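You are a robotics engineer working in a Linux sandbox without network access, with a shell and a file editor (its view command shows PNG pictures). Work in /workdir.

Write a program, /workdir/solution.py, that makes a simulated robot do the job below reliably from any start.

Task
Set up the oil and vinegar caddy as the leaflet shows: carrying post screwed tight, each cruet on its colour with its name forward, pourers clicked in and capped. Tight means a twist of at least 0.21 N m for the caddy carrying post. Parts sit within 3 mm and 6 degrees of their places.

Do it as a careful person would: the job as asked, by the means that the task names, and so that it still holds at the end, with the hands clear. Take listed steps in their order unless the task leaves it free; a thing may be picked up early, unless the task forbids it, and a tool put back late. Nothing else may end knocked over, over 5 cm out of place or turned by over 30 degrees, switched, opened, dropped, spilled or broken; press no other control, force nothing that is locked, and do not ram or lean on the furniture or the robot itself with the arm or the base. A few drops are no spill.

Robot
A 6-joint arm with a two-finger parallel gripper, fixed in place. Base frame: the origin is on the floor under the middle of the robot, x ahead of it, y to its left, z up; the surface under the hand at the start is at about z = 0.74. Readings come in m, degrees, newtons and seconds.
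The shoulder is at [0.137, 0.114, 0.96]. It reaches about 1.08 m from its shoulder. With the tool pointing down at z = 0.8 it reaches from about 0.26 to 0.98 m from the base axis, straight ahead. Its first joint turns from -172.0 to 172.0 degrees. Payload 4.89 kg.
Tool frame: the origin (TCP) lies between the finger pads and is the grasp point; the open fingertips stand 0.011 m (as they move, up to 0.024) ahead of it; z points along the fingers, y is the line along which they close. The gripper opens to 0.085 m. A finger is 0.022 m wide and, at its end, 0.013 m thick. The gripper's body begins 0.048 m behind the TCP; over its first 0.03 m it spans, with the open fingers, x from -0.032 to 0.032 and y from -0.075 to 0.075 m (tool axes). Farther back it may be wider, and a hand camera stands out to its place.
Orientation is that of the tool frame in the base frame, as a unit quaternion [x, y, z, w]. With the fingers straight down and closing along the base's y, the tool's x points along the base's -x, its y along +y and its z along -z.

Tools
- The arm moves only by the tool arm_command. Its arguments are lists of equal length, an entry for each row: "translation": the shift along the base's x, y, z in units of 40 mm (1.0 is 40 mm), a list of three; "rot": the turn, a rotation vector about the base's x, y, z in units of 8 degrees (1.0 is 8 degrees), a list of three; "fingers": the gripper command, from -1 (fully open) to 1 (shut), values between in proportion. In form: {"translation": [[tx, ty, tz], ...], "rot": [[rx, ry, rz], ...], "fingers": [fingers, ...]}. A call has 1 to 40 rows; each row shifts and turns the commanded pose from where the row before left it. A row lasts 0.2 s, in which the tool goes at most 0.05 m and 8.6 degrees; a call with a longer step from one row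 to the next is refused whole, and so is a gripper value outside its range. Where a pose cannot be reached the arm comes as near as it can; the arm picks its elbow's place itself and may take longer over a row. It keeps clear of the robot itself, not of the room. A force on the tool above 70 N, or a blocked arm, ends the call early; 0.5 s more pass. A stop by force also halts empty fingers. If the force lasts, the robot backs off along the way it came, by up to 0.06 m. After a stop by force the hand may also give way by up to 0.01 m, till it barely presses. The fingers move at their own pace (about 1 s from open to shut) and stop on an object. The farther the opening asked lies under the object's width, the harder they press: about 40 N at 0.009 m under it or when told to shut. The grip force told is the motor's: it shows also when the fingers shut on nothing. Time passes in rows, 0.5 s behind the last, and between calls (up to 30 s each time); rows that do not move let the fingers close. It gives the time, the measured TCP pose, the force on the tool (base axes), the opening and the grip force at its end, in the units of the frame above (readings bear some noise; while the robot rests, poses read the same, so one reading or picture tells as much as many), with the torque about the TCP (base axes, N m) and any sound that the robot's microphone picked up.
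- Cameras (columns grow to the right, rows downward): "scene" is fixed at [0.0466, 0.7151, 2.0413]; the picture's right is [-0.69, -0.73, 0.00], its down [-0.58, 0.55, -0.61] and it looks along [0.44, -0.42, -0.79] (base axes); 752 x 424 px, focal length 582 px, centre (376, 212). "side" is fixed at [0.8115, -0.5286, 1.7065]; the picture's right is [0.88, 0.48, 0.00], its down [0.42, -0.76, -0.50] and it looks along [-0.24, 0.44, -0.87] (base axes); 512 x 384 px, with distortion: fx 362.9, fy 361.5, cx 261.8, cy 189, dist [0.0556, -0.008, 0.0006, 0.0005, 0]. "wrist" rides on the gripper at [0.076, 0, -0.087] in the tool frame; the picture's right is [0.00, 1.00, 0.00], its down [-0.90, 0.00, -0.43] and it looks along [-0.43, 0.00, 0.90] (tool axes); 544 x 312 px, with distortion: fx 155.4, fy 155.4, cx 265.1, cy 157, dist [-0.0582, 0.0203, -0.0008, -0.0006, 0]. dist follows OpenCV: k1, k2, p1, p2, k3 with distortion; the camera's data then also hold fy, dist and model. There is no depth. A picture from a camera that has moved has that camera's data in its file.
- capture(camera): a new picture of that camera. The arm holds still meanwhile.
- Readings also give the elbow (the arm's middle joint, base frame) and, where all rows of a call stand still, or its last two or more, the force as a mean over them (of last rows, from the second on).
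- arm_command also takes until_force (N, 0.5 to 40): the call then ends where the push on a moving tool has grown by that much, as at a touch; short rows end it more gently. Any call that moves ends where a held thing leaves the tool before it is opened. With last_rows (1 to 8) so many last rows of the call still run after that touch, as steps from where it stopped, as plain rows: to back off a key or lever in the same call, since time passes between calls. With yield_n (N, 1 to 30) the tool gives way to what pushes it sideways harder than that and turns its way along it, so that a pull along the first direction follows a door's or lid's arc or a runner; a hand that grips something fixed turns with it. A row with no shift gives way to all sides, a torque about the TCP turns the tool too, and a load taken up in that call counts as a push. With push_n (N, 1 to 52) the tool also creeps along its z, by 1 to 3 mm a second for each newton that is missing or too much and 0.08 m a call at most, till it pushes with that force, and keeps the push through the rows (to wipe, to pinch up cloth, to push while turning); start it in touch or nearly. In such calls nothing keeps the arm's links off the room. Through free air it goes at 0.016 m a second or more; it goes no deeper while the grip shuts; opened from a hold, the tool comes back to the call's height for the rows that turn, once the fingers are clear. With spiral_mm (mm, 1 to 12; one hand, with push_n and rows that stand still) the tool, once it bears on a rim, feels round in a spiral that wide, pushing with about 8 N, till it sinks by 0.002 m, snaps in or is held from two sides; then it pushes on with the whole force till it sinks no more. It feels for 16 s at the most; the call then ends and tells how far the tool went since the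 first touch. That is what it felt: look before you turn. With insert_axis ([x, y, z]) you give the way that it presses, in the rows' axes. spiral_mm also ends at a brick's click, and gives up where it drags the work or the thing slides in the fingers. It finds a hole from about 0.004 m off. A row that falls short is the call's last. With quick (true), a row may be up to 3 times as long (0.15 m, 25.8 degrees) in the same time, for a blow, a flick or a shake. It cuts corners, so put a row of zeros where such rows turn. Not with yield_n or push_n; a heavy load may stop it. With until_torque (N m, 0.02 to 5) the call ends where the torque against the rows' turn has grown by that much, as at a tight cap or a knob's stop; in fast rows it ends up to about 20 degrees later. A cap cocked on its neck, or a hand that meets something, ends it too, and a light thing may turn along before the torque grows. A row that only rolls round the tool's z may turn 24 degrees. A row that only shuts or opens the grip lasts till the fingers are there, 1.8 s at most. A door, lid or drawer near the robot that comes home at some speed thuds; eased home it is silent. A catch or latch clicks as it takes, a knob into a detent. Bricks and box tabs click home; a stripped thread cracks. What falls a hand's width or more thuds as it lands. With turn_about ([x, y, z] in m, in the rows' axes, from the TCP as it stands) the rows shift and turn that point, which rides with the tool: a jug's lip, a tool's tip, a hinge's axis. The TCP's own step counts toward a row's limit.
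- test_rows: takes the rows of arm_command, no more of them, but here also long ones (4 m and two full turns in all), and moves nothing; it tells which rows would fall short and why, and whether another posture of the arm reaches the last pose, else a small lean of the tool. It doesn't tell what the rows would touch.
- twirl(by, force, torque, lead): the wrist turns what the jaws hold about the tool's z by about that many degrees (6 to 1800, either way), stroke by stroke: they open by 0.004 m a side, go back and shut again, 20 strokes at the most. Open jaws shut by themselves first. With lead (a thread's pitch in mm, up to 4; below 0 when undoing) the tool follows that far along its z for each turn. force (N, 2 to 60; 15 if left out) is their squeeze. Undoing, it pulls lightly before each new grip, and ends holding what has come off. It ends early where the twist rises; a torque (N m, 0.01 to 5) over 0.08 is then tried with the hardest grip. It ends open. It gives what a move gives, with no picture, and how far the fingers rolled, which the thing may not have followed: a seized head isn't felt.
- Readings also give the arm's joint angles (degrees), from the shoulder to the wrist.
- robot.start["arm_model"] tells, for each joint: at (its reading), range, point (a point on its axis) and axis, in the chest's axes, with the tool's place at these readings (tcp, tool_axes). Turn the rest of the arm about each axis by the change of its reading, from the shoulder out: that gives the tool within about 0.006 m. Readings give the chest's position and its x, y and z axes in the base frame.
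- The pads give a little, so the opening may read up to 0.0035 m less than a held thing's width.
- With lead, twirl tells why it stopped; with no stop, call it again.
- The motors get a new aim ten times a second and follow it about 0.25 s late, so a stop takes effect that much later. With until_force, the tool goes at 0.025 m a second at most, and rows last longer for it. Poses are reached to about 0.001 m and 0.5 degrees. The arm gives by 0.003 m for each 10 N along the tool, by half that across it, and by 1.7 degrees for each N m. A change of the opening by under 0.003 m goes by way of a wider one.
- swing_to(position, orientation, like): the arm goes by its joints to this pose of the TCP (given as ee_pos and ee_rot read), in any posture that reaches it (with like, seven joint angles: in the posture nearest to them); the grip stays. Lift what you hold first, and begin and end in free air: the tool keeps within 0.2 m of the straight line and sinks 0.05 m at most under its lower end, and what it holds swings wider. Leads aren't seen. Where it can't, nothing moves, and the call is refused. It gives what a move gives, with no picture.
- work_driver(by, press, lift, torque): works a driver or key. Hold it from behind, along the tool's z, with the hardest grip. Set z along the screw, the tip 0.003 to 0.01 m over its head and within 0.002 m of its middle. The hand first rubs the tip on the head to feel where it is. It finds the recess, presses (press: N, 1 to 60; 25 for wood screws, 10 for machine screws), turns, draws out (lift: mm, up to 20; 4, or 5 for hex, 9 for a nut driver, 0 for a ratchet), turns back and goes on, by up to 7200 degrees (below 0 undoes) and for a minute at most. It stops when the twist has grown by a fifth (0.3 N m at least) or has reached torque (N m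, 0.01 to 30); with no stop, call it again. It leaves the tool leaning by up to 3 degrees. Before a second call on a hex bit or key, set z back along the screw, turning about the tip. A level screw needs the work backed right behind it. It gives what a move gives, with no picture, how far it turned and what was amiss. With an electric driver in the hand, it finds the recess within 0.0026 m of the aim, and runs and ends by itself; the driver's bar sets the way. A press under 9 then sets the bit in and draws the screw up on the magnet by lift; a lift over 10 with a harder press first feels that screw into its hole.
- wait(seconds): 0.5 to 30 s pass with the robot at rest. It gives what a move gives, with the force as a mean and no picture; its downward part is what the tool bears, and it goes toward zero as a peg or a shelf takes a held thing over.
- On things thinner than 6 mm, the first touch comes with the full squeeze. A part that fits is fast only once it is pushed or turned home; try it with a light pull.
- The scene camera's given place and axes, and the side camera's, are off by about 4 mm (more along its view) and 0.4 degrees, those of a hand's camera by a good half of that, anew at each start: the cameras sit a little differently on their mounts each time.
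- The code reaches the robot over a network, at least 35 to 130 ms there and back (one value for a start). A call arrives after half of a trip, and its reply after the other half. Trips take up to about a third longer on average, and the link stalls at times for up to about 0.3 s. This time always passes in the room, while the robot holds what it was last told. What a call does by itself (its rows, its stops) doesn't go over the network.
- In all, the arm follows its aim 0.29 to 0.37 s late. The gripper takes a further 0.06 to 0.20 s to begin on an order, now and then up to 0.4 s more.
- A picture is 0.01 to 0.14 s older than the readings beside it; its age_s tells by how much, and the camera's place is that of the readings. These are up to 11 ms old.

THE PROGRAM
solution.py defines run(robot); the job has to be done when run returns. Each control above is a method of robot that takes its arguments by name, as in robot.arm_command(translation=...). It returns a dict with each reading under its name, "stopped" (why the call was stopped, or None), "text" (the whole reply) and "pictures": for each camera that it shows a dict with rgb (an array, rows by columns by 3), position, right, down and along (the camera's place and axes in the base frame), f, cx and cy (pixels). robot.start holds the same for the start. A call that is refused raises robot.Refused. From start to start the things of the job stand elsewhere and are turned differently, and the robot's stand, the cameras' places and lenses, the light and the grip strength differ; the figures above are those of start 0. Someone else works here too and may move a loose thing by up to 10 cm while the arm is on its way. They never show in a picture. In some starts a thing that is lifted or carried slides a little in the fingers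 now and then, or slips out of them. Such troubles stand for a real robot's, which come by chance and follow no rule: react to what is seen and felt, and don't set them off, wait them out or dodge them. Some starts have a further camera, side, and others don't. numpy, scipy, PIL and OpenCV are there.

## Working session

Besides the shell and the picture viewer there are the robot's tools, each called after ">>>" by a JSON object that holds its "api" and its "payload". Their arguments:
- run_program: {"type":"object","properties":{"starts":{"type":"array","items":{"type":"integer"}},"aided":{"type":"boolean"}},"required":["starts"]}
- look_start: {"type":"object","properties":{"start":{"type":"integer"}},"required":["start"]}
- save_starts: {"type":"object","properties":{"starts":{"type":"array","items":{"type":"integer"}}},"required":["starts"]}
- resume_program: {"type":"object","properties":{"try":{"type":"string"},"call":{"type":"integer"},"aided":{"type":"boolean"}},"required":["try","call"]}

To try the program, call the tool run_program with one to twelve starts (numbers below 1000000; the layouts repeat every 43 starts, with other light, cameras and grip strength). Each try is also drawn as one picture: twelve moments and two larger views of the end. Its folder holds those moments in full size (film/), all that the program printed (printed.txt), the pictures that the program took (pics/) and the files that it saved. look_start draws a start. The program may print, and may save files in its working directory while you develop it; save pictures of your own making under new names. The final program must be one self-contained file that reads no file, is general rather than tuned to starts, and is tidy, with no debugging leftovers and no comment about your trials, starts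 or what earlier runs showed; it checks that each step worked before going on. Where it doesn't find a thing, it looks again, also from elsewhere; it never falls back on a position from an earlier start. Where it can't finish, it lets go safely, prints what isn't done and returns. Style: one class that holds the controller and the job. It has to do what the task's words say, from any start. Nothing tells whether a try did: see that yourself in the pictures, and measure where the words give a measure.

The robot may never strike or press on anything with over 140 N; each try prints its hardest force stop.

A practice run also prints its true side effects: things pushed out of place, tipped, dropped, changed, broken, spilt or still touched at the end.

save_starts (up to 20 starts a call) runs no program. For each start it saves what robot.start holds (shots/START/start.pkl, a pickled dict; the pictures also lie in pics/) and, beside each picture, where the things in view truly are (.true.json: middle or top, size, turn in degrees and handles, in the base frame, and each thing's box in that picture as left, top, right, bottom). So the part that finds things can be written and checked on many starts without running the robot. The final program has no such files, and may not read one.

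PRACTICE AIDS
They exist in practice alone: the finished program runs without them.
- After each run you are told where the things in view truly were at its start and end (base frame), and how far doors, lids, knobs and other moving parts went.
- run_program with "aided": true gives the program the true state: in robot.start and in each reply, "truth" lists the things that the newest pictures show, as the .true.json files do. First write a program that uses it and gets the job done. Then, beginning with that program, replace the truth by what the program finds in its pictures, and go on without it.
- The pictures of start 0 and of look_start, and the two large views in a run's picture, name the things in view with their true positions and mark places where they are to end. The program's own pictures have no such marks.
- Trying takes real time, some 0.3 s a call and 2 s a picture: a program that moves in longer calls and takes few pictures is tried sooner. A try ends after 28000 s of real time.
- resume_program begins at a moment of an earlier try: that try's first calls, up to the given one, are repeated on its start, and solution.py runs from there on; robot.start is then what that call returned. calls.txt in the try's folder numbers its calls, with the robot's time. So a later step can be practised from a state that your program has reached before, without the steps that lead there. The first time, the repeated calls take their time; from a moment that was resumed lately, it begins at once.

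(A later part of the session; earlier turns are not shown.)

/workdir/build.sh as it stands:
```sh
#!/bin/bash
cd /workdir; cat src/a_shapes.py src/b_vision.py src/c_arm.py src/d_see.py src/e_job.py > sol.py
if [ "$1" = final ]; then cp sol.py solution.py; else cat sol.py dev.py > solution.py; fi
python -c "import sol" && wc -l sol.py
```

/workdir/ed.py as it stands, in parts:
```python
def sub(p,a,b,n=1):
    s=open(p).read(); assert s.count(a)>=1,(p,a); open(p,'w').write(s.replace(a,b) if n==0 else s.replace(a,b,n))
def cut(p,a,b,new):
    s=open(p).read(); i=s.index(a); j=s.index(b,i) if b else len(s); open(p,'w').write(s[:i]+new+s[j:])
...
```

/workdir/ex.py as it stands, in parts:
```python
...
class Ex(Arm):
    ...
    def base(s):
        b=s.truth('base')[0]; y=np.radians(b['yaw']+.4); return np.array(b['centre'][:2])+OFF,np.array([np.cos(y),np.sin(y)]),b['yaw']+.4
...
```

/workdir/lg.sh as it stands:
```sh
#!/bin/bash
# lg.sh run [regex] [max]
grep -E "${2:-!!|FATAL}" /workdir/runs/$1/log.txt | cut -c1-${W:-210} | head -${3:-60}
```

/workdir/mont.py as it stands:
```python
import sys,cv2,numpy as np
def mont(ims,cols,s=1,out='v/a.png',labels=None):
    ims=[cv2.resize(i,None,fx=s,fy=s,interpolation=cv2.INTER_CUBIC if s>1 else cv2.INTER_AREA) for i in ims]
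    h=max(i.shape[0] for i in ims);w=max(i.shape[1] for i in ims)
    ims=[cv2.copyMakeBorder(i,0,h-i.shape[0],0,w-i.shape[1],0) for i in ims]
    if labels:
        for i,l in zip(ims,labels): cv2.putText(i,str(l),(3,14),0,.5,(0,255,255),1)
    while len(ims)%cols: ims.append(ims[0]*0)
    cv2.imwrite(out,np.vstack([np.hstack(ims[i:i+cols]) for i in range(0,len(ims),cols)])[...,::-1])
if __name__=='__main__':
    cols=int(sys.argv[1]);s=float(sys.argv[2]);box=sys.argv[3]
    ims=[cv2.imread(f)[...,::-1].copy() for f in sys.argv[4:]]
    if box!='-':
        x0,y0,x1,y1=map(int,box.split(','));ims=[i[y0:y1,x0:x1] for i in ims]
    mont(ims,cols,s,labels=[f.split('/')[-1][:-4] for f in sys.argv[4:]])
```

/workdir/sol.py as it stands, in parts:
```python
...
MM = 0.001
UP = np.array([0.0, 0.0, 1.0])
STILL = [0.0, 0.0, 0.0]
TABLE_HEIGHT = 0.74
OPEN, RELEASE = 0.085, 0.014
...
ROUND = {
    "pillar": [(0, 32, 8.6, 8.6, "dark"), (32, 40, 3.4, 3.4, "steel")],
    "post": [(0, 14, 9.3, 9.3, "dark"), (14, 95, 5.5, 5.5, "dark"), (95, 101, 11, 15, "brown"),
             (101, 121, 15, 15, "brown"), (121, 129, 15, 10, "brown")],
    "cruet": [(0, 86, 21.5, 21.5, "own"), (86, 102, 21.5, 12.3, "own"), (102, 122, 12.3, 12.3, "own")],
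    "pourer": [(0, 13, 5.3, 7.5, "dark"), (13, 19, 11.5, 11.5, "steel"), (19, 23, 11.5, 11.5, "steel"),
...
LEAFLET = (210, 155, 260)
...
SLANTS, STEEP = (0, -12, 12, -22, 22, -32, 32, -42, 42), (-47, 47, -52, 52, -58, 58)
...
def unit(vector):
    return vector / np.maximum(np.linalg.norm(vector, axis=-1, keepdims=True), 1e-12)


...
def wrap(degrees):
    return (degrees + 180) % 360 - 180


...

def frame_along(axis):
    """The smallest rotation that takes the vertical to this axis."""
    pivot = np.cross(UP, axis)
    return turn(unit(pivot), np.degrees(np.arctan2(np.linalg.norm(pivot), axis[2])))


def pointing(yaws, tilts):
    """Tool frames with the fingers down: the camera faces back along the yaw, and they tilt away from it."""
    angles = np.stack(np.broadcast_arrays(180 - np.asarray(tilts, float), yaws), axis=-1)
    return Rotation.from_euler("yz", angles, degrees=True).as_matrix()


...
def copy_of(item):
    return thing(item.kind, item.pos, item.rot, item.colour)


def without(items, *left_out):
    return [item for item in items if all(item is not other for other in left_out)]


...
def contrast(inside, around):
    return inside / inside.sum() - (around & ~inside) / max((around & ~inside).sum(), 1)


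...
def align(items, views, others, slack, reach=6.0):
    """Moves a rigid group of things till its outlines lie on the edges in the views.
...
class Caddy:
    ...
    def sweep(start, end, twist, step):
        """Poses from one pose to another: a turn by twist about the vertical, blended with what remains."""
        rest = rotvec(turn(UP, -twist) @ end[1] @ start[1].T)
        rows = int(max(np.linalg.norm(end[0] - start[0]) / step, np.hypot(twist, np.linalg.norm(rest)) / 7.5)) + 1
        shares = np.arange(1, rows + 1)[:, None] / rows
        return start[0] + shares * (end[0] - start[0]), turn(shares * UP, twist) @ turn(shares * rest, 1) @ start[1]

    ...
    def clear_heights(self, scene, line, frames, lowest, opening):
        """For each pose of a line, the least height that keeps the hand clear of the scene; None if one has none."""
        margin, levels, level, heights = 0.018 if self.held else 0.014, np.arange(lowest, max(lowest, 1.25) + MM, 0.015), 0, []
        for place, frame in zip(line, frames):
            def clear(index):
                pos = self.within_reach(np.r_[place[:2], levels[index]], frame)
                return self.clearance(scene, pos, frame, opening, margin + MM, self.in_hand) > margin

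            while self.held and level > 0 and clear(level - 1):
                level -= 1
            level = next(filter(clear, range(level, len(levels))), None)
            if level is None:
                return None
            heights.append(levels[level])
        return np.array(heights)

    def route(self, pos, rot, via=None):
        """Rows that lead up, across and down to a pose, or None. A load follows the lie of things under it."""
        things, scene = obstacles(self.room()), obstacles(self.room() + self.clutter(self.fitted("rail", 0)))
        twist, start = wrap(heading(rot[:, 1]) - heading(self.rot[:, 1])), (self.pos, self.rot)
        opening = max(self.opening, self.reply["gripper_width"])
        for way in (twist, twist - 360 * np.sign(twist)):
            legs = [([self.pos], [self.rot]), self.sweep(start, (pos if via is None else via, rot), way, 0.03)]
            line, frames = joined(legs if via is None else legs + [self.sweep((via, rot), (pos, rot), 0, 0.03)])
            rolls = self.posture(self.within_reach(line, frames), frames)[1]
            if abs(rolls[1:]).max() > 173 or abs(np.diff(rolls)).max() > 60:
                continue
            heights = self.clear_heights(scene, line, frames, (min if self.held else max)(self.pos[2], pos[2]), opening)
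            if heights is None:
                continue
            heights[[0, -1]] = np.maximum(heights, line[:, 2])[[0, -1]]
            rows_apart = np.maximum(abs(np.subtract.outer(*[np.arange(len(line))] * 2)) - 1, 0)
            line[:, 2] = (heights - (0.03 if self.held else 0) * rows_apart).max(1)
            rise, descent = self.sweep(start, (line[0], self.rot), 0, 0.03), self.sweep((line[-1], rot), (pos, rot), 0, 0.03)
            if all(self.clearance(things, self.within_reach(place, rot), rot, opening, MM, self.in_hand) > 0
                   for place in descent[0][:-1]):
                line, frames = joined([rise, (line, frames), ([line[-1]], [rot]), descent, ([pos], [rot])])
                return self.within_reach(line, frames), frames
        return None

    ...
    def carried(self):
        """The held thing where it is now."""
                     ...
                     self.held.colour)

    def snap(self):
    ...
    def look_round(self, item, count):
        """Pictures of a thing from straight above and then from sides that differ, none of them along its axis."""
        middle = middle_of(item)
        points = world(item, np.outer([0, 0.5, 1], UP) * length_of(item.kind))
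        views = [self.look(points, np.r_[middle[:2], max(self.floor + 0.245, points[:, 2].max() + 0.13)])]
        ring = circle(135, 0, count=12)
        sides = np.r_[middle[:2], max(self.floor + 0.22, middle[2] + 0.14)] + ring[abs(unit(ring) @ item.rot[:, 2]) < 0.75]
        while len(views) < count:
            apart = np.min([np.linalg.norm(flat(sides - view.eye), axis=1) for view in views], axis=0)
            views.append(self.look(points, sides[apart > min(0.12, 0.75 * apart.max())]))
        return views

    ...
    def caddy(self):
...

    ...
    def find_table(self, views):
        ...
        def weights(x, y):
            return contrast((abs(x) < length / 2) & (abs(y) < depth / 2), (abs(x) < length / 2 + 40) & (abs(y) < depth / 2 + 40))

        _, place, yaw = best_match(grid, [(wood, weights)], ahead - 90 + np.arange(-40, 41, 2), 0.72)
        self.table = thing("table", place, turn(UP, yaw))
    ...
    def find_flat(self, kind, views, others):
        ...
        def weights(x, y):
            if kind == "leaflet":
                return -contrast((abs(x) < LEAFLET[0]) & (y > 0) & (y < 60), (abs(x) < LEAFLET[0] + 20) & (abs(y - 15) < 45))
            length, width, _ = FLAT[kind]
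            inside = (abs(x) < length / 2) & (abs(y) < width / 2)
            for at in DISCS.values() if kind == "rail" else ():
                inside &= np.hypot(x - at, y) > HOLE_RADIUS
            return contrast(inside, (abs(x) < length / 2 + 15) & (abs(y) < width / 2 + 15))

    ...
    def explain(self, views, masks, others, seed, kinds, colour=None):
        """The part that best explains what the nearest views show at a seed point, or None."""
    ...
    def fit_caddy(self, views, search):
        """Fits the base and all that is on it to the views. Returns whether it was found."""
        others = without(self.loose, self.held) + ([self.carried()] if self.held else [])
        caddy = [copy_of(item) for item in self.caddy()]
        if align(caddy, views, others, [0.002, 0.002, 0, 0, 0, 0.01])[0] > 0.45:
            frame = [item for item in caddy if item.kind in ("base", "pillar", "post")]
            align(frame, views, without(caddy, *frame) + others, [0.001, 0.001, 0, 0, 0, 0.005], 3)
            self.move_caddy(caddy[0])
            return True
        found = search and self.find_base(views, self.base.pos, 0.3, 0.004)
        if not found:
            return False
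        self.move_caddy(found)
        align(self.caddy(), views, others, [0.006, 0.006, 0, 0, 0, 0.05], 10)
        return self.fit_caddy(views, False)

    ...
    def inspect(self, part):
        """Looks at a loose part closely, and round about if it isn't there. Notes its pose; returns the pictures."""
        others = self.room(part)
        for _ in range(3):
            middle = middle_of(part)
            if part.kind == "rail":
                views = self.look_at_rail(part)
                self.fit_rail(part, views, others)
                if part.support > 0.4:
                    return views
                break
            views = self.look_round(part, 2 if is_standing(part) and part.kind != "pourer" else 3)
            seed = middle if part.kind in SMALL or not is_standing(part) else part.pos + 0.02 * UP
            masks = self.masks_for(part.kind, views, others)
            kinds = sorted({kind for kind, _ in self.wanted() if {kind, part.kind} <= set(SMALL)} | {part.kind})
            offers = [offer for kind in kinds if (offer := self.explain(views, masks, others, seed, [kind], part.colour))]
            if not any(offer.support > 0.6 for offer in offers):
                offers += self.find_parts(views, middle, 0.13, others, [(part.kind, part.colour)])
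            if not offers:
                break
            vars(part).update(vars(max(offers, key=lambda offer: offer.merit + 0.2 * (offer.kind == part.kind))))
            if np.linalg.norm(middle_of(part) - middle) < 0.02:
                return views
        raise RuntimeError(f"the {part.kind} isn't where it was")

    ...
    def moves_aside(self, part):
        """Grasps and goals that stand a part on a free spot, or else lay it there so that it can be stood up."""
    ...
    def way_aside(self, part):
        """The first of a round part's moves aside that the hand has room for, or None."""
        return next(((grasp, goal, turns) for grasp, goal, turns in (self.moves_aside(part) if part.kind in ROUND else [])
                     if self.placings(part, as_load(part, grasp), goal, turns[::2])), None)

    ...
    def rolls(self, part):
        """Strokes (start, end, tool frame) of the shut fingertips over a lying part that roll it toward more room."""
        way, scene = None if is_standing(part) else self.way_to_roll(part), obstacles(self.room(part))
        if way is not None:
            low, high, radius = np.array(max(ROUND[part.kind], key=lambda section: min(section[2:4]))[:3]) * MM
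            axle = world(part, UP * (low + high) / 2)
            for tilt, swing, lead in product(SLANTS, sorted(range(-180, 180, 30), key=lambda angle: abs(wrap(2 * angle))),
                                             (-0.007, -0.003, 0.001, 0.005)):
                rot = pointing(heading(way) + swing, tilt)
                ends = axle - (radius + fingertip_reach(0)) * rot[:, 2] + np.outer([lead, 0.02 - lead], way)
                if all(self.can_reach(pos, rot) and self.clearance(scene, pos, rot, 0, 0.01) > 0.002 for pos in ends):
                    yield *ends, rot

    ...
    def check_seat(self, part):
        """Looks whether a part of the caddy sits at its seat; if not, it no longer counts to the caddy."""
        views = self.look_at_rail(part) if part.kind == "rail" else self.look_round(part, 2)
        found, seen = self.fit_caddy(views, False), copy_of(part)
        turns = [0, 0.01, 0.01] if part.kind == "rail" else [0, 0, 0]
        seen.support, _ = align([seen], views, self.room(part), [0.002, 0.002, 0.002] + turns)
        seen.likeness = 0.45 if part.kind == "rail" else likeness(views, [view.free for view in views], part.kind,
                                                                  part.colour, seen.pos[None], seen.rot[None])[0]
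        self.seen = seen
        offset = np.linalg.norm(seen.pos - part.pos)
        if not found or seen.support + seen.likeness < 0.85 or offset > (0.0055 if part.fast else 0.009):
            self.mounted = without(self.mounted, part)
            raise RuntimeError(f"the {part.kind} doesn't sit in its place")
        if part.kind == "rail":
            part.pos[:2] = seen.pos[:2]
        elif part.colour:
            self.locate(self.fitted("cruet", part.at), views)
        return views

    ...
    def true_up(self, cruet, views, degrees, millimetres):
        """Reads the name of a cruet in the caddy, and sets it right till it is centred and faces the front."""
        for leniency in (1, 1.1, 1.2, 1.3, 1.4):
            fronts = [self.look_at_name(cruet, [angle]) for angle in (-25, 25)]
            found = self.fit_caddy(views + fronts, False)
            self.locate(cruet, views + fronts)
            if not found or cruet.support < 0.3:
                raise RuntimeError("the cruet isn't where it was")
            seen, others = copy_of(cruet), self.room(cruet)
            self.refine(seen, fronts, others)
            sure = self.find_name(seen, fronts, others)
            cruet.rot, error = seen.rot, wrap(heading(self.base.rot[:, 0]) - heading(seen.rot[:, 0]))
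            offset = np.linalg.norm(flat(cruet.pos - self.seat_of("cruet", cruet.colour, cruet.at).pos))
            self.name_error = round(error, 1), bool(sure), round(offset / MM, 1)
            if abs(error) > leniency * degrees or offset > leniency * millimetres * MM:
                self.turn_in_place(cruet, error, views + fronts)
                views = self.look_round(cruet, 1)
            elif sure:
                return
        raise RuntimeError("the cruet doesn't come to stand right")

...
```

```bash
cd /workdir && for s in 29 31 25; do echo == $s; W=230 ./lg.sh 031_start$s 'DROP|!!|survey|rail|post|make_room|roll' 40; done; ls runs/031_start29 runs/031_start31
```

```text
== 29
[71|34] survey 16 loose, fixtures ['wall', 'leaflet', 'holder'] cpu 44
    post@[653.2  92.3 752.3] t88 L0.72 S0.68 err[ 0.2  1.3 -0.7] t87
[135|51] inspect rail@[747.7  -7.3 757.6] t0 L0.52 S0.80 err[0.7 0.7 0.6] t0 dyaw -0.1
[143|52] pick rail gap 12 tilt 0 w 57.9 F 39.8 inhand [-0.1  0.   9.7]
[146|52] DROP rail 7 11 [604.3  35.3 848.7] in base [  0.    0.  108.8]
[149|52] !! set_in RuntimeError('test drop')  _send2
[156|54]    seen rail@[603.3  35.6 799.4] t0 L0.45 S0.24 err[-81.7  -8.4  41.4] t150 dyaw 8.9
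[156|54] !! check_seat RuntimeError("the rail doesn't sit in its place")  check_seat
[199|75] survey 14 loose, fixtures ['wall', 'leaflet', 'holder'] cpu 77
    rail@[683.5  46.6 743.4] t0 L0.39 S0.34 err[ -1.5   2.6 -14.6] t150 dyaw -0.2
    post@[652.2  92.5 760. ] t92 L0.50 S0.35 err[-3.8  1.5  7. ] t87
[205|78] inspect post@[655.4  92.4 755.7] t86 L0.45 S0.44 err[-0.6  1.4  2.7] t87
[205|78] stand_aside post False
[205|78] !! roll_clear RuntimeError('there is no room for the hand at the post')  roll_clear
[212|80]    seen rail@[603.8  35.5 799.4] t0 L0.45 S0.24 err[-81.2  -8.5  41.4] t150 dyaw 8.8
[212|80] !! check_seat RuntimeError("the rail doesn't sit in its place")  check_seat
[255|101] survey 14 loose, fixtures ['wall', 'leaflet', 'holder'] cpu 160
    rail@[683.5  46.7 743.4] t0 L0.38 S0.34 err[ -1.5   2.7 -14.6] t150 dyaw -0.2
    post@[652.8  88.  760.7] t89 L0.45 S0.36 err[-3.2 -3.   7.7] t87
[261|104] inspect post@[654.7  92.6 756.5] t87 L0.46 S0.46 err[-1.3  1.6  3.5] t87
[261|104] stand_aside post False
[261|104] !! roll_clear RuntimeError('there is no room for the hand at the post')  roll_clear
[268|106]    seen rail@[603.7  35.6 798.9] t0 L0.45 S0.27 err[-81.3  -8.4  40.9] t150 dyaw 8.8
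[268|106] !! check_seat RuntimeError("the rail doesn't sit in its place")  check_seat
[311|127] survey 14 loose, fixtures ['wall', 'leaflet', 'holder'] cpu 242
    rail@[683.5  45.5 743.4] t0 L0.38 S0.33 err[ -1.5   1.5 -14.6] t150 dyaw -0.1
    post@[652.3  91.4 761.2] t92 L0.46 S0.34 err[-3.7  0.4  8.2] t87
[317|130] inspect post@[654.4  93.1 757.6] t87 L0.44 S0.45 err[-1.6  2.1  4.6] t87
[317|130] stand_aside post False
[324|130] roll_clear post@[652.4 110.  757.6] t87 L0.44 S0.45 err[-3.6 19.   4.6] t87
[324|130] make_room 
[330|133] inspect post@[652.9 113.1 750.8] t85 L0.47 S0.63 err[ 0.9  1.1 -2.2] t87
[330|133] stand_aside post False
[330|133] !! roll_clear RuntimeError('there is no room for the hand at the post')  roll_clear
[337|135]    seen rail@[602.9  35.3 800.1] t0 L0.45 S0.24 err[-87.1  -8.7  45.1] t156 dyaw 8.3
[337|135] !! check_seat RuntimeError("the rail doesn't sit in its place")  check_seat
[380|156] survey 14 loose, fixtures ['wall', 'leaflet', 'holder'] cpu 380
    rail@[689.5  45.2 757.4] t0 L0.46 S0.32 err[-0.5  1.2  2.4] t156 dyaw 1.3
    post@[652.1 113.6 751.9] t87 L0.59 S0.62 err[ 0.1  1.6 -1.1] t87
[386|159] inspect post@[650.6 111.6 754.5] t84 L0.50 S0.40 err[-1.4 -0.4  1.5] t87
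== 31
[65|30] survey 16 loose, fixtures ['wall', 'leaflet', 'holder'] cpu 33
[129|47] inspect rail@[836.9  90.2 757.4] t0 L0.64 S0.85 err[0.9 0.2 0.4] t0 dyaw 0.0
[137|48] pick rail gap 12 tilt 0 w 57.3 F 37.4 inhand [ 1.8  0.  10.1]
[140|48] DROP rail 12 29 [770.7 136.2 832.9] in base [-41.3 -64.9  93.2]
[143|48] !! set_in RuntimeError('test drop')  _send2
[150|50]    seen rail@[706.7 180.4 796.2] t0 L0.45 S0.29 err[-70.3  55.4  19.2] t30 dyaw 103.9
[150|50] !! check_seat RuntimeError("the rail doesn't sit in its place")  check_seat
[193|71] survey 13 loose, fixtures ['wall', 'leaflet', 'holder'] cpu 69
[195|72] !! mount RuntimeError('no rail is to be seen')  fetch
[202|74]    seen rail@[706.7 180.5 796.1] t0 L0.45 S0.31 err[-70.3  55.5  19.1] t30 dyaw 103.9
[202|74] !! check_seat RuntimeError("the rail doesn't sit in its place")  check_seat
[245|95] survey 13 loose, fixtures ['wall', 'leaflet', 'holder'] cpu 94
[247|96] !! mount RuntimeError('no rail is to be seen')  fetch
[254|98]    seen rail@[706.7 180.8 795.7] t0 L0.45 S0.29 err[-70.3  55.8  18.7] t30 dyaw 104.1
[254|98] !! check_seat RuntimeError("the rail doesn't sit in its place")  check_seat
[297|119] survey 13 loose, fixtures ['wall', 'leaflet', 'holder'] cpu 122
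[299|120] !! mount RuntimeError('no rail is to be seen')  fetch
[306|122]    seen rail@[706.4 180.4 795.7] t0 L0.45 S0.30 err[-70.6  55.4  18.7] t30 dyaw 104.1
[306|122] !! check_seat RuntimeError("the rail doesn't sit in its place")  check_seat
[349|143] survey 13 loose, fixtures ['wall', 'leaflet', 'holder'] cpu 145
[351|144] !! mount RuntimeError('no rail is to be seen')  fetch
== 25
[65|30] survey 16 loose, fixtures ['wall', 'leaflet', 'holder'] cpu 34
[130|47] inspect rail@[752.1 156.2 758.2] t0 L0.52 S0.79 err[1.1 0.2 1.2] t0 dyaw 0.1
[138|48] pick rail gap 12 tilt 0 w 57.5 F 41.6 inhand [-0.1  0.   9.7]
[141|48] DROP rail 4 28 [731.  153.1 850. ] in base [ 24.2 -98.8 109.5]
[144|48] !! set_in RuntimeError('test drop')  _send2
[151|50]    seen rail@[627.8 138.  796.5] t0 L0.45 S0.25 err[-102.2  -10.    35.5] t4 dyaw 162.6
[151|50] !! check_seat RuntimeError("the rail doesn't sit in its place")  check_seat
[194|71] survey 14 loose, fixtures ['wall', 'leaflet', 'holder'] cpu 69
    rail@[733.  147.6 758. ] t0 L0.53 S0.41 err[ 3.  -0.4 -3. ] t4 dyaw 0.2
[200|74] inspect rail@[731.2 148.4 763.5] t3 L0.53 S0.63 err[1.2 0.4 2.5] t4 dyaw 0.4
[208|75] pick rail gap 2 tilt 3 w 58.1 F 42.4 inhand [-0.7  0.  17.4]
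[211|75] !! set_in RuntimeError('the rail slipped out of the fingers')  send
[218|77]    seen rail@[628.2 138.3 798. ] t0 L0.45 S0.25 err[67.2 -6.7 44. ] t157 dyaw -1.5
[218|77] !! check_seat RuntimeError("the rail doesn't sit in its place")  check_seat
[304|119] survey 13 loose, fixtures ['wall', 'leaflet', 'holder'] cpu 137
    rail@[564.2 144.4 744. ] t0 L0.43 S0.41 err[  3.2  -0.6 -10. ] t157 dyaw 179.8
[310|122] inspect rail@[563.4 145.  756.2] t24 L0.43 S0.73 err[2.4 0.  2.2] t157 dyaw 179.8
[318|123] pick rail gap 12 tilt 24 w 20.1 F 42.7 inhand [-0.5 92.9 20.9]
[322|124]    held rail@[631.4 138.9 842.5] t0 L0.00 S0.00 err[-1.6  0.9  1.5] t179 dyaw -179.4
[331|124] set_in ('rail', None, 0) hover 0.83 [ 0.3 -0.5  0. ] click False fast True base@[630.2 138.2 776.5] t0 L0.00 S0.00 err[1.2 0.2 0.5] t0 dyaw -0.3
[335|126] check_seat off [ 0.3 -0.7  0.6] rail@[630.8 136.9 798.6] t0 L0.45 S0.75 err[ 1.8 -0.1  0.6] t180 dyaw -179.9
[335|126] mount ('rail', None, 0) t 730.0 cpu 147
runs/031_start29:
calls.txt
film
film.png
log.txt
pics
printed.txt
shots.pk
solution.py

runs/031_start31:
calls.txt
film
film.png
log.txt
pics
printed.txt
shots.pk
solution.py
```

```bash
cd /workdir && awk 'length>120 {print FILENAME":"FNR": "length}' src/*.py; python -m pyflakes sol.py 2>&1 | head; for n in $(grep -oE '^(def )?[A-Za-z_]+' sol.py | sed 's/def //' | sort -u); do c=$(grep -ow "$n" sol.py | wc -l); [ $c -lt 2 ] && echo unused $n; done; for n in $(grep -oE '^    def [a-z_]+' sol.py | awk '{print $2}'); do c=$(grep -ow "$n" sol.py | wc -l); [ $c -lt 2 ] && echo unused $n; done; cat ed.py
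```

```text
src/c_arm.py:115: 127
src/c_arm.py:146: 125
src/c_arm.py:229: 123
src/d_see.py:61: 129
src/d_see.py:78: 125
src/e_job.py:25: 122
src/e_job.py:209: 122
src/e_job.py:255: 122
src/e_job.py:370: 165
python3.13: No module named pyflakes
unused Every
unused STILL
unused class
unused frame_along
unused run
unused __init__
def sub(p,a,b,n=1):
    s=open(p).read(); assert s.count(a)>=1,(p,a); open(p,'w').write(s.replace(a,b) if n==0 else s.replace(a,b,n))
def cut(p,a,b,new):
    s=open(p).read(); i=s.index(a); j=s.index(b,i) if b else len(s); open(p,'w').write(s[:i]+new+s[j:])
A,B,C,D,E='src/a_shapes.py','src/b_vision.py','src/c_arm.py','src/d_see.py','src/e_job.py'
```

```bash
cd /workdir && cp -r src src_031 && python - <<'EOF'
from ed import *
sub(A,"STILL = [0.0, 0.0, 0.0]\n","")
cut(A,"def frame_along(axis):","def pointing(","")
sub(C,"""        margin, levels, level, heights = 0.018 if self.held else 0.014, np.arange(lowest, max(lowest, 1.25) + MM, 0.015), 0, []
""","""        margin, levels = 0.018 if self.held else 0.014, np.arange(lowest, max(lowest, 1.25) + MM, 0.015)
        level, heights = 0, []
""")
sub(C,"""            rise, descent = self.sweep(start, (line[0], self.rot), 0, 0.03), self.sweep((line[-1], rot), (pos, rot), 0, 0.03)
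""","""            rise = self.sweep(start, (line[0], self.rot), 0, 0.03)
            descent = self.sweep((line[-1], rot), (pos, rot), 0, 0.03)
""")
sub(C,"""        sides = np.r_[middle[:2], max(self.floor + 0.22, middle[2] + 0.14)] + ring[abs(unit(ring) @ item.rot[:, 2]) < 0.75]
""","""        ring = ring[abs(unit(ring) @ item.rot[:, 2]) < 0.75]
        sides = np.r_[middle[:2], max(self.floor + 0.22, middle[2] + 0.14)] + ring
""")
sub(D,"""            return contrast((abs(x) < length / 2) & (abs(y) < depth / 2), (abs(x) < length / 2 + 40) & (abs(y) < depth / 2 + 40))
""","""            return contrast((abs(x) < length / 2) & (abs(y) < depth / 2),
                            (abs(x) < length / 2 + 40) & (abs(y) < depth / 2 + 40))
""")
sub(D,"""                return -contrast((abs(x) < LEAFLET[0]) & (y > 0) & (y < 60), (abs(x) < LEAFLET[0] + 20) & (abs(y - 15) < 45))
""","""                return -contrast((abs(x) < LEAFLET[0]) & (y > 0) & (y < 60),
                                 (abs(x) < LEAFLET[0] + 20) & (abs(y - 15) < 45))
""")
sub(E,"""            offers = [offer for kind in kinds if (offer := self.explain(views, masks, others, seed, [kind], part.colour))]
""","""            offers = [self.explain(views, masks, others, seed, [kind], part.colour) for kind in kinds]
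            offers = list(filter(None, offers))
""")
sub(E,"""        return next(((grasp, goal, turns) for grasp, goal, turns in (self.moves_aside(part) if part.kind in ROUND else [])
""","""        moves = self.moves_aside(part) if part.kind in ROUND else []
        return next(((grasp, goal, turns) for grasp, goal, turns in moves
""")
sub(E,"""            for tilt, swing, lead in product(SLANTS, sorted(range(-180, 180, 30), key=lambda angle: abs(wrap(2 * angle))),
                                             (-0.007, -0.003, 0.001, 0.005)):
""","""            swings = sorted(range(-180, 180, 30), key=lambda angle: abs(wrap(2 * angle)))
            for tilt, swing, lead in product(SLANTS, swings, (-0.007, -0.003, 0.001, 0.005)):
""")
sub(E,"""        caddy = [copy_of(item) for item in self.caddy()]
        self.hover = align(caddy, [self.snap()], without(self.loose, part) + [self.carried()], [0.002, 0.002, 0, 0, 0, 0.01])[0], (caddy[0].pos - self.base.pos) / MM
        if 0 < self.hover[0] < 0.2:
""","""        caddy, others = [copy_of(item) for item in self.caddy()], without(self.loose, part) + [self.carried()]
        support, _ = align(caddy, [self.snap()], others, [0.002, 0.002, 0, 0, 0, 0.01])
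        if 0 < support < 0.2:
""")
sub(E,"        self.seen = seen\n","")
sub(E,"            self.name_error = round(error, 1), bool(sure), round(offset / MM, 1)\n","")
open('mkdev.py','w').write('''s=open('sol.py').read()
def pre(a,b):
    global s
    assert s.count(a)==1,a
    s=s.replace(a,b+a)
pre("        if 0 < support < 0.2:\\n","        self.hover = support, (caddy[0].pos - self.base.pos) / MM\\n")
pre("        offset = np.linalg.norm(seen.pos - part.pos)\\n","        self.seen = seen\\n")
pre("            if abs(error) > leniency * degrees","            self.name_error = round(error, 1), bool(sure), round(offset / MM, 1)\\n")
open('solution.py','w').write(s+open('dev.py').read())
''')
sub('build.sh',"cat sol.py dev.py > solution.py","python mkdev.py")
EOF
./build.sh && awk 'length>120' sol.py | wc -l && python -c "import solution" ; grep -n "^TRIES\|^_DROP\|^_STOP" solution.py
```

```text
1843 sol.py
0
87:TRIES = 8
1919:_DROP=[]
1935:_STOP=None
```

>>> {"api": "run_program", "payload": {"starts": [50,52], "aided": true}}

```text
start 50: the program ran to its end; ended at 1959 s after 840 calls; force stops 0; side effects: none; picture: runs/032_start50/film.png
truly, at the start (base frame, m): cruet caddy base middle [0.539, 0.106, 0.776], turned -92.0 degrees; black caddy pillar middle [0.87, -0.215, 0.76], turned 45.0 degrees; black caddy pillar middle [0.756, -0.25, 0.76], turned 130.0 degrees; caddy guard rail middle [0.683, 0.09, 0.757], turned -91.0 degrees; green cruet middle [0.59, 0.356, 0.801], turned -162.0 degrees; white dust cap middle [0.482, -0.184, 0.754], turned -107.0 degrees; yellow cruet middle [0.544, 0.523, 0.801], turned -52.0 degrees; white dust cap middle [0.461, 0.033, 0.754], turned -45.0 degrees; blue cruet middle [0.697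, 0.403, 0.801], turned -148.0 degrees; white dust cap middle [0.534, -0.37, 0.754], turned -124.0 degrees; red cruet middle [0.499, 0.349, 0.801], turned 33.0 degrees; white dust cap middle [0.799, -0.184, 0.754], turned 82.0 degrees; caddy carrying post middle [0.66, -0.076, 0.768], turned 156.0 degrees; steel pourer middle [0.512, -0.321, 0.764], turned 101.0 degrees; steel pourer middle [0.753, -0.17, 0.764], turned -148.0 degrees; steel pourer middle [0.763, -0.051, 0.764], turned 167.0 degrees
truly, at the end (base frame, m): cruet caddy base middle [0.539, 0.106, 0.776], turned -92.0 degrees; black caddy pillar middle [0.545, 0.274, 0.782], turned 113.0 degrees; black caddy pillar middle [0.534, -0.061, 0.782], turned 138.0 degrees; caddy guard rail middle [0.539, 0.107, 0.798], turned -92.0 degrees; green cruet middle [0.59, 0.356, 0.801], turned -162.0 degrees; white dust cap middle [0.482, -0.184, 0.754], turned -107.0 degrees; yellow cruet middle [0.544, 0.523, 0.801], turned -52.0 degrees; white dust cap middle [0.461, 0.033, 0.754], turned -45.0 degrees; blue cruet middle [0.697, 0.403, 0.801], turned -148.0 degrees; white dust cap middle [0.534, -0.37, 0.754], turned -124.0 degrees; red cruet middle [0.499, 0.349, 0.801], turned 33.0 degrees; white dust cap middle [0.799, -0.184, 0.754], turned 82.0 degrees; caddy carrying post middle [0.512, -0.058, 0.808], turned 154.0 degrees; steel pourer middle [0.512, -0.321, 0.764], turned 101.0 degrees; steel pourer middle [0.753, -0.17, 0.764], turned -148.0 degrees; steel pourer middle [0.763, -0.051, 0.764], turned 167.0 degrees
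the post: no post is to be seen.
the post: no post is to be seen.
the post: no post is to be seen.
the post: no post is to be seen.
the post: no post is to be seen.
the post: no post is to be seen.
the post: no post is to be seen.
the post: no post is to be seen.
Stopped, as the post didn't work in 8 tries. Not done or not checked: the post, the green cruet, the yellow cruet, the blue cruet, the red cruet, the green pourer, the yellow pourer, the blue pourer, the red pourer, the green cap, the yellow cap, the blue cap, the red cap.

start 52: the program ran to its end; ended at 2189 s after 957 calls; force stops 0; side effects: none; picture: runs/032_start52/film.png
truly, at the start (base frame, m): cruet caddy base middle [0.77, 0.077, 0.776], turned -93.0 degrees; black caddy pillar middle [0.692, -0.156, 0.76], turned 151.0 degrees; black caddy pillar middle [0.654, -0.054, 0.76], turned -79.0 degrees; caddy guard rail middle [0.886, 0.09, 0.757], turned -90.0 degrees; green cruet middle [0.986, 0.365, 0.801], turned 111.0 degrees; white dust cap middle [0.706, -0.209, 0.754], turned -68.0 degrees; yellow cruet middle [0.772, 0.388, 0.801], turned -24.0 degrees; white dust cap middle [0.709, -0.332, 0.754], turned 17.0 degrees; blue cruet middle [0.649, 0.123, 0.801], turned -18.0 degrees; white dust cap middle [0.944, 0.011, 0.754], turned -78.0 degrees; red cruet middle [0.667, 0.304, 0.801], turned 157.0 degrees; white dust cap middle [0.914, -0.393, 0.754], turned 83.0 degrees; caddy carrying post middle [0.82, 0.14, 0.772], turned 92.0 degrees; steel pourer middle [0.93, -0.215, 0.764], turned 36.0 degrees; steel pourer middle [0.776, -0.43, 0.764], turned 119.0 degrees; steel pourer middle [0.927, -0.272, 0.764], turned -120.0 degrees
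truly, at the end (base frame, m): cruet caddy base middle [0.769, 0.078, 0.776], turned -94.0 degrees; black caddy pillar middle [0.758, -0.09, 0.782], turned 134.0 degrees; black caddy pillar middle [0.78, 0.245, 0.782], turned -62.0 degrees; caddy guard rail middle [0.769, 0.078, 0.798], turned -94.0 degrees; green cruet middle [0.986, 0.365, 0.801], turned 111.0 degrees; white dust cap middle [0.706, -0.209, 0.754], turned -68.0 degrees; yellow cruet middle [0.772, 0.388, 0.801], turned -24.0 degrees; white dust cap middle [0.709, -0.332, 0.754], turned 17.0 degrees; blue cruet middle [0.649, 0.123, 0.801], turned -18.0 degrees; white dust cap middle [0.944, 0.011, 0.754], turned -78.0 degrees; red cruet middle [0.667, 0.304, 0.801], turned 157.0 degrees; white dust cap middle [0.914, -0.393, 0.754], turned 83.0 degrees; caddy carrying post middle [0.853, 0.136, 0.803], turned 77.0 degrees; steel pourer middle [0.93, -0.215, 0.764], turned 36.0 degrees; steel pourer middle [0.776, -0.43, 0.764], turned 119.0 degrees; steel pourer middle [0.927, -0.272, 0.764], turned -120.0 degrees
the right pillar: the pillar doesn't go in.
the post: no post is to be seen.
the post: no post is to be seen.
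the post: no post is to be seen.
the post: no post is to be seen.
the post: no post is to be seen.
the post: no post is to be seen.
the post: no post is to be seen.
the post: no post is to be seen.
Stopped, as the post didn't work in 8 tries. Not done or not checked: the post, the green cruet, the yellow cruet, the blue cruet, the red cruet, the green pourer, the yellow pourer, the blue pourer, the red pourer, the green cap, the yellow cap, the blue cap, the red cap.
```

```bash
cd /workdir && for s in 50 52; do echo == $s; W=250 ./lg.sh 032_start$s '.' 60; done; cat rd.py; cat t56.py
```

```text
== 50
[19|9] get_bearings eye [ 3.5 -0.5  4.5] [-3.9 -0.1  0.9] floor 0.7400 wood [ 14.2  25.  492. ] ['wall', 'leaflet', 'holder']
[108|51] survey 15 loose, fixtures ['wall', 'leaflet', 'holder'] cpu 75
    pourer@[ 535.4 -172.8  764. ] t0 L0.80 S0.81 err[ 23.4 148.2   0. ] t0
[114|54] inspect pillar@[ 869.9 -214.9  760. ] t0 L0.65 S0.83 err[-0.1  0.1  0. ] t0
[122|55] pick pillar gap 12 tilt 0 w 17.9 F 38.8 inhand [-0.3  0.  35.6]
[126|56]    held pillar@[545.6 274.3 822.6] t1 L0.00 S0.00 err[-0.4  0.3 -0.4] t1
[128|56]      .  {'until_force': 4} [545.1 273.4 817.6] F [-0.1, -0.1, -0.1] w 0.0179 
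[129|56]      .  {'until_force': 4} [544.5 273.6 809.1] F [-1.1, 0.3, -0.3] w 0.0179 stopped in row 12: touch
[130|56]      .  {'push_n': 10, 'insert_axis': [0, 0, -1]} [544.5 273.8 797.6] F [-3.1, 1.7, 5.2] w 0.0179 
[131|56]      .  {'push_n': 10, 'insert_axis': [0, 0, -1]} [544.5 273.8 797.6] F [-4.8, 2.0, 9.3] w 0.0179 
[134|56] set_in ('pillar', None, -168) hover 0.96 [-0.5  0.   0. ] click False fast True base@[539.6 105.6 776. ] t0 L0.00 S0.00 err[ 0.6 -0.4  0. ] t0 dyaw 0.2
[138|58] check_seat off [ 0.1 -0.4  0.1] pillar@[544.9 273.4 782.1] t0 L0.58 S1.00 err[-0.1 -0.6  0.1] t0
[138|58] mount ('pillar', None, -168) t 316.7 cpu 79
[144|61] inspect pillar@[ 756.4 -250.1  760. ] t0 L0.67 S0.99 err[ 0.4 -0.1  0. ] t0
[152|62] pick pillar gap 12 tilt 0 w 18.4 F 38.9 inhand [-0.7  0.  36.3]
[156|63]    held pillar@[533.6 -61.6 822.5] t0 L0.00 S0.00 err[ 0.6 -0.6 -0.5] t0
[158|63]      .  {'until_force': 4} [534.  -62.1 817.9] F [-0.2, 0.2, 0.1] w 0.0184 
[159|63]      .  {'until_force': 4} [534.  -61.8 798.4] F [0.5, -0.2, -0.9] w 0.0184 stopped in row 23: touch
[160|63]      .  {'push_n': 10, 'insert_axis': [0, 0, -1]} [534.  -61.8 798.4] F [-2.5, 1.4, 8.1] w 0.0184 
[163|63] set_in ('pillar', None, 168) hover 0.88 [-0.1 -0.2  0. ] click False fast True base@[539.5 105.7 776. ] t0 L0.00 S0.00 err[ 0.5 -0.3  0. ] t0 dyaw 0.2
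[167|65] check_seat off [0.  0.4 0.6] pillar@[534.3 -61.9 782.6] t0 L0.66 S0.99 err[ 0.3 -0.9  0.6] t0
[167|65] mount ('pillar', None, 168) t 375.5 cpu 83
[173|68] inspect rail@[683.7  89.3 757.7] t0 L0.42 S0.77 err[ 0.7 -0.7  0.7] t0 dyaw 0.5
[181|69] pick rail gap 12 tilt 0 w 58.1 F 37.7 inhand [-0.6  0.  10. ]
[185|70]    held rail@[539.4 105.6 843.8] t0 L0.00 S0.00 err[ 0.4 -0.4  0.8] t0 dyaw 0.4
[187|70]      .  {'until_force': 4} [539.5 106.4 827.8] F [0.8, -0.1, -0.9] w 0.0581 
[188|70]      .  {'until_force': 4} [539.3 106.9 804.5] F [-0.3, -0.6, 0.3] w 0.0581 stopped in row 27: touch
[189|70]      .  {'push_n': 10, 'insert_axis': [0, 0, -1]} [539.3 106.9 804.5] F [-1.3, -0.3, 7.9] w 0.0581 
[192|70] set_in ('rail', None, 0) hover 0.00 [0. 0. 0.] click False fast True base@[539.4 106.1 776. ] t0 L0.00 S0.00 err[0.4 0.1 0. ] t0 dyaw 0.1
[196|72] check_seat off [0.9 0.1 0.5] rail@[540.5 106.  798. ] t0 L0.45 S0.77 err[ 1.5 -1.   0. ] t0 dyaw -0.1
[196|72] mount ('rail', None, 0) t 440.9 cpu 87
[198|73] !! mount RuntimeError('no post is to be seen')  fetch
[287|115] survey 12 loose, fixtures ['wall', 'leaflet', 'holder'] cpu 155
    pourer@[ 535.3 -173.2  764. ] t0 L0.80 S0.80 err[ 23.3 147.8   0. ] t0
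[289|116] !! mount RuntimeError('no post is to be seen')  fetch
[378|158] survey 12 loose, fixtures ['wall', 'leaflet', 'holder'] cpu 228
    pourer@[ 535.2 -173.4  764. ] t0 L0.72 S0.76 err[ 23.2 147.6   0. ] t0
[380|159] !! mount RuntimeError('no post is to be seen')  fetch
[469|201] survey 12 loose, fixtures ['wall', 'leaflet', 'holder'] cpu 284
    pourer@[ 535.1 -173.2  764. ] t0 L0.81 S0.81 err[ 23.1 147.8   0. ] t0
[471|202] !! mount RuntimeError('no post is to be seen')  fetch
[560|244] survey 12 loose, fixtures ['wall', 'leaflet', 'holder'] cpu 336
    pourer@[ 535.3 -173.2  764. ] t0 L0.82 S0.81 err[ 23.3 147.8   0. ] t0
[562|245] !! mount RuntimeError('no post is to be seen')  fetch
[651|287] survey 12 loose, fixtures ['wall', 'leaflet', 'holder'] cpu 381
    pourer@[ 535.3 -173.3  764. ] t0 L0.73 S0.76 err[ 23.3 147.7   0. ] t0
[653|288] !! mount RuntimeError('no post is to be seen')  fetch
[742|330] survey 12 loose, fixtures ['wall', 'leaflet', 'holder'] cpu 436
    pourer@[ 535.2 -173.1  764. ] t0 L0.86 S0.83 err[ 23.2 147.9   0. ] t0
[744|331] !! mount RuntimeError('no post is to be seen')  fetch
[833|373] survey 12 loose, fixtures ['wall', 'leaflet', 'holder'] cpu 495
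    pourer@[ 535.4 -173.   764. ] t0 L0.82 S0.80 err[ 23.4 148.    0. ] t0
[835|374] !! mount RuntimeError('no post is to be seen')  fetch
[839|374] end cpu 495.477731119
== 52
[19|9] get_bearings eye [ 1.5  0.2 -3.1] [-0.2 -2.7  0.1] floor 0.7398 wood [ 27.1  33.1 458.5] ['wall', 'leaflet', 'holder']
[107|51] survey 15 loose, fixtures ['wall', 'leaflet', 'holder'] cpu 81
    pourer@[ 996.4 -325.9  763.8] t0 L0.90 S0.72 err[ 69.4 -53.9  -0.2] t0
[113|54] inspect pillar@[653.9 -52.5 759.8] t0 L0.63 S0.97 err[-0.1  1.5 -0.2] t0
[121|55] pick pillar gap 12 tilt 0 w 17.5 F 41.4 inhand [-1.3  0.  35.5]
[125|56]    held pillar@[780.  246.9 822.3] t0 L0.00 S0.00 err[ 0.  -0.1 -0.7] t0
[127|56]      .  {'until_force': 4} [778.9 245.4 817.2] F [0.0, -0.2, 0.1] w 0.0175 
[128|56]      .  {'until_force': 4} [778.6 244.7 802.3] F [-0.9, -0.8, -0.7] w 0.0175 stopped in row 18: touch
[129|56]      .  {'push_n': 10, 'insert_axis': [0, 0, -1]} [778.7 244.9 797.4] F [-5.7, -3.4, 10.1] w 0.0175 
[130|56]      .  {'push_n': 10, 'insert_axis': [0, 0, -1]} [778.8 244.9 797.4] F [-6.0, -3.8, 10.4] w 0.0175 
[133|56] set_in ('pillar', None, -168) hover 0.76 [-0.1  0.5  0. ] click False fast True base@[770.   78.3 775.8] t0 L0.00 S0.00 err[ 0.   1.3 -0.2] t0 dyaw -0.2
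[137|58] check_seat off [ 0.2 -0.   0.2] pillar@[779.8 246.3 782. ] t0 L0.62 S0.95 err[-0.2  1.3 -0. ] t0
[137|58] mount ('pillar', None, -168) t 316.8 cpu 85
[143|61] inspect pillar@[ 692.1 -154.9  759.8] t0 L0.65 S0.97 err[ 0.1  1.1 -0.2] t0
[151|62] pick pillar gap 12 tilt 0 w 17.5 F 40.4 inhand [-0.8  0.  34. ]
[155|63]    held pillar@[761.8 -89.8 823.8] t0 L0.00 S0.00 err[-0.2  0.2  4.8] t1
[157|63]      .  {'until_force': 4} [759.2 -88.7 816.4] F [-0.1, 0.4, -0.5] w 0.0175 
[158|63]      .  {'until_force': 4} [759.6 -90.  811.8] F [-1.1, -3.2, -1.0] w 0.0175 stopped in row 7: touch
[159|63]      .  {'push_n': 10, 'insert_axis': [0, 0, -1]} [759.5 -90.  801.2] F [-1.5, -3.1, 11.4] w 0.0175 
[160|63]      .  {'push_n': 10, 'insert_axis': [0, 0, -1], 'spiral_mm': 4} [759.4 -91.7 801.3] F [-0.6, -0.2, 1.0] w 0.0175 went: [-0.0003, -0.0017, 0.0001] | sank
[161|63]      .  {'push_n': 10, 'insert_axis': [0, 0, -1], 'spiral_mm': 4} [756.9 -89.5 801.2] F [-0.5, -0.8, 0.8] w 0.0175 went: [-0.0024, 0.0021, 0.0] | sank
[162|63]      .  {'push_n': 10, 'insert_axis': [0, 0, -1]} [757.3 -89.7 801.1] F [-1.7, 0.6, 9.2] w 0.0175 
[162|63] !! set_in RuntimeError("the pillar doesn't go in")  set_in
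[167|63]      .  {'until_force': 2} [ 691.5 -154.9  779.1] F [0.5, -0.7, 0.2] w 0.0175 stopped in row 20: touch
[170|63] put_down pillar [ 692.1 -154.7  739.8]
[174|65]    seen pillar@[763.7 -89.8 781.6] t0 L-0.70 S0.46 err[71.7 65.2 21.6] t0
[174|65] !! check_seat RuntimeError("the pillar doesn't sit in its place")  check_seat
[259|107] survey 14 loose, fixtures ['wall', 'leaflet', 'holder'] cpu 160
    pourer@[ 996.6 -326.1  763.8] t0 L0.89 S0.76 err[ 69.6 -54.1  -0.2] t0
[265|110] inspect pillar@[ 692.5 -153.7  759.8] t0 L0.60 S0.97 err[ 0.5  1.3 -0.2] t0
[273|111] pick pillar gap 12 tilt 0 w 17.9 F 41.1 inhand [ 0.7  0.  35.4]
[277|112]    held pillar@[757.1 -89.  821.4] t0 L0.00 S0.00 err[ 0.1  0.  -0.6] t0
[279|112]      .  {'until_force': 4} [759.4 -88.7 818.4] F [-0.3, 0.4, -1.2] w 0.0179 
[280|112]      .  {'until_force': 4} [759.1 -89.2 808.8] F [-0.4, -0.9, 0.7] w 0.0179 stopped in row 13: touch
[281|112]      .  {'push_n': 10, 'insert_axis': [0, 0, -1]} [759.2 -89.9 797.3] F [-1.8, -3.2, 2.6] w 0.0179 
[282|112]      .  {'push_n': 10, 'insert_axis': [0, 0, -1]} [759.1 -89.9 797.3] F [-1.7, -2.7, 11.1] w 0.0179 
[285|112] set_in ('pillar', None, 168) hover 0.75 [-0.4 -0.   0. ] click False fast True base@[769.2  78.9 775.8] t0 L0.00 S0.00 err[ 0.2  0.9 -0.2] t0 dyaw 0.3
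[289|114] check_seat off [0.2 0.1 0.2] pillar@[758.7 -88.4 782. ] t0 L0.59 S0.96 err[ 0.7  1.6 -0. ] t0
[289|114] mount ('pillar', None, 168) t 658.4 cpu 164
[295|117] inspect rail@[886.2  91.1 757.5] t0 L0.47 S0.77 err[0.2 1.1 0.5] t0 dyaw 0.2
[303|118] pick rail gap 12 tilt 0 w 57.8 F 40.4 inhand [-0.4  0.  10.9]
[307|119]    held rail@[769.   80.  844.2] t0 L0.00 S0.00 err[0.  1.  0.2] t0 dyaw 0.3
[309|119]      .  {'until_force': 4} [769.3  79.8 828.6] F [0.1, -0.7, -1.3] w 0.0578 
[310|119]      .  {'until_force': 4} [768.9  80.  804.9] F [-0.1, -0.7, 0.6] w 0.0578 stopped in row 28: touch
[311|119]      .  {'push_n': 10, 'insert_axis': [0, 0, -1]} [768.8  80.  804.9] F [-2.5, 0.7, 8.0] w 0.0578 
[314|119] set_in ('rail', None, 0) hover 0.00 [0. 0. 0.] click False fast True base@[768.7  79.2 775.8] t0 L0.00 S0.00 err[-0.3  1.2 -0.2] t0 dyaw 0.3
[318|121] check_seat off [0.5 0.3 0.9] rail@[769.2  79.3 798.1] t0 L0.45 S0.85 err[0.2 1.3 0.1] t0 dyaw 0.4
[318|121] mount ('rail', None, 0) t 724.4 cpu 168
[320|122] !! mount RuntimeError('no post is to be seen')  fetch
[408|164] survey 12 loose, fixtures ['wall', 'leaflet', 'holder'] cpu 249
    pourer@[ 996.6 -325.9  763.8] t0 L0.89 S0.79 err[ 69.6 -53.9  -0.2] t0
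[410|165] !! mount RuntimeError('no post is to be seen')  fetch
[499|207] survey 12 loose, fixtures ['wall', 'leaflet', 'holder'] cpu 298
    pourer@[ 996.5 -326.1  763.8] t0 L0.91 S0.81 err[ 69.5 -54.1  -0.2] t0
[501|208] !! mount RuntimeError('no post is to be seen')  fetch
[589|250] survey 12 loose, fixtures ['wall', 'leaflet', 'holder'] cpu 351
    pourer@[ 996.5 -326.1  763.8] t0 L0.88 S0.71 err[ 69.5 -54.1  -0.2] t0
[591|251] !! mount RuntimeError('no post is to be seen')  fetch
[679|293] survey 12 loose, fixtures ['wall', 'leaflet', 'holder'] cpu 400
    pourer@[ 996.5 -326.   763.8] t0 L0.89 S0.81 err[ 69.5 -54.   -0.2] t0
import pickle,numpy as np,sol
from sol import *
np.set_printoptions(precision=2,suppress=True,linewidth=220)
def shots(run):
    f=open(f'runs/{run}/shots.pk','rb')
    while True:
        try: yield pickle.load(f)
        except EOFError: return
def view_of(c,eye=None,wood=None):
    v=make_view(c,c['eye_error'] if eye is None else eye)
    hand=SimpleNamespace(solids=hand_of(round(c['w']/MM))[0],pos=c['ee_pos'],rot=c['ee_rot'])
    v.free&=~cover(v,[hand],3)
    w=c['wood'] if wood is None else wood
    if w is not None: add_tones(v,w)
    return v
def items_of(c): return [thing(k,p,r,col) for k,col,p,r in c['items']]
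def truth_of(c,name): return [t for t in c['truth'] or [] if name in t['name']]
def draw(v,items,scale=2):
    im=cv2.resize(v.rgb,None,fx=scale,fy=scale,interpolation=cv2.INTER_CUBIC)
    for it in items:
        if it.kind in('wall','cradle'): continue
        p,_=outline(v,it)
        if len(p):
            for u in project(v,p):
                if abs(u).max()<2000: cv2.circle(im,tuple(np.int32((u+.5)*scale-.5)),0,(0,255,0) if it.kind in ROUND else (255,0,255),-1)
    return im
def unwrap(v,cr):
    a=np.radians(np.arange(180,360,1)+.5); h=np.arange(90,30,-.5)
    P=np.dstack(np.broadcast_arrays(21.7*np.cos(a)[None],21.7*np.sin(a)[None],h[:,None]))*MM
    return np.uint8(sample(v.rgb,project(v,world(cr,P))))
def job_of(c,start=0):
    st=pickle.load(open(f'shots/{start}/start.pkl','rb')); j=Caddy(SimpleNamespace(start=st))
    its=items_of(c); j.base=its[0]; j.floor=c['floor']; j.wood=c['wood']; j.eye_error=c['eye_error']
    j.fixtures=[i for i in its if i.kind in('wall','leaflet','holder','cradle')]
    j.loose=[i for i in its[1:] if i.kind not in('wall','leaflet','holder','cradle')]
    w=j.fixtures[0]; j.table=thing('table',world(w,[0,-TABLE[1]/2*MM,0]),w.rot)
    return j
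# show survey crops round a place: run first_shot x y kind
from rd import *
from mont import mont
import sys
run,n0,x,y,kind=sys.argv[1],int(sys.argv[2]),float(sys.argv[3]),float(sys.argv[4]),sys.argv[5]
S=[c for i,c in enumerate(shots(run)) if n0<=i<=n0+21]
V=[view_of(c) for c in S[:21]]; j=job_of(S[21])
seed=np.array([x,y,j.floor+.015])
known=[i for i in j.room() if not(i.kind in SMALL)]
masks=j.masks_for(kind,V,known)
grid=plan_grid(np.r_[j.table.pos[:2],j.floor],.6,3*MM)
sd=j.seeds(V,masks,grid,['grey'],[10,20,30],1); print(len(sd),[(k,s) for k,s in enumerate(sd) if np.linalg.norm(s-seed)<.03])
showing=[(v,m) for v,m in zip(V,masks) if sample(v.free,project(v,seed[None]))[0]>.5]
showing.sort(key=lambda p:np.linalg.norm(p[0].eye-seed))
vs,ms=zip(*showing[:6])
for ly in (False,True):
  for p in likely_poses(vs,ms,kind,None,seed,j.floor,ly):
    L=p.likeness; j.refine(p,vs,known); print(ly,p.pos*1e3,L,p.support,likeness(vs,ms,kind,None,p.pos[None],p.rot[None]))
ims=[]
for v,m in showing[:10]:
    x,y=np.int32(project(v,seed[None])[0])
    def cr(i): return cv2.copyMakeBorder(i,30,30,30,30,0)[y:y+60,x:x+60]
    t=v.tones[ROUND[kind][-1][4]]
    ims+= [np.vstack([cr(v.rgb),cr(np.dstack([t,t,m*120]))])]
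mont(ims,10,2.2)
```

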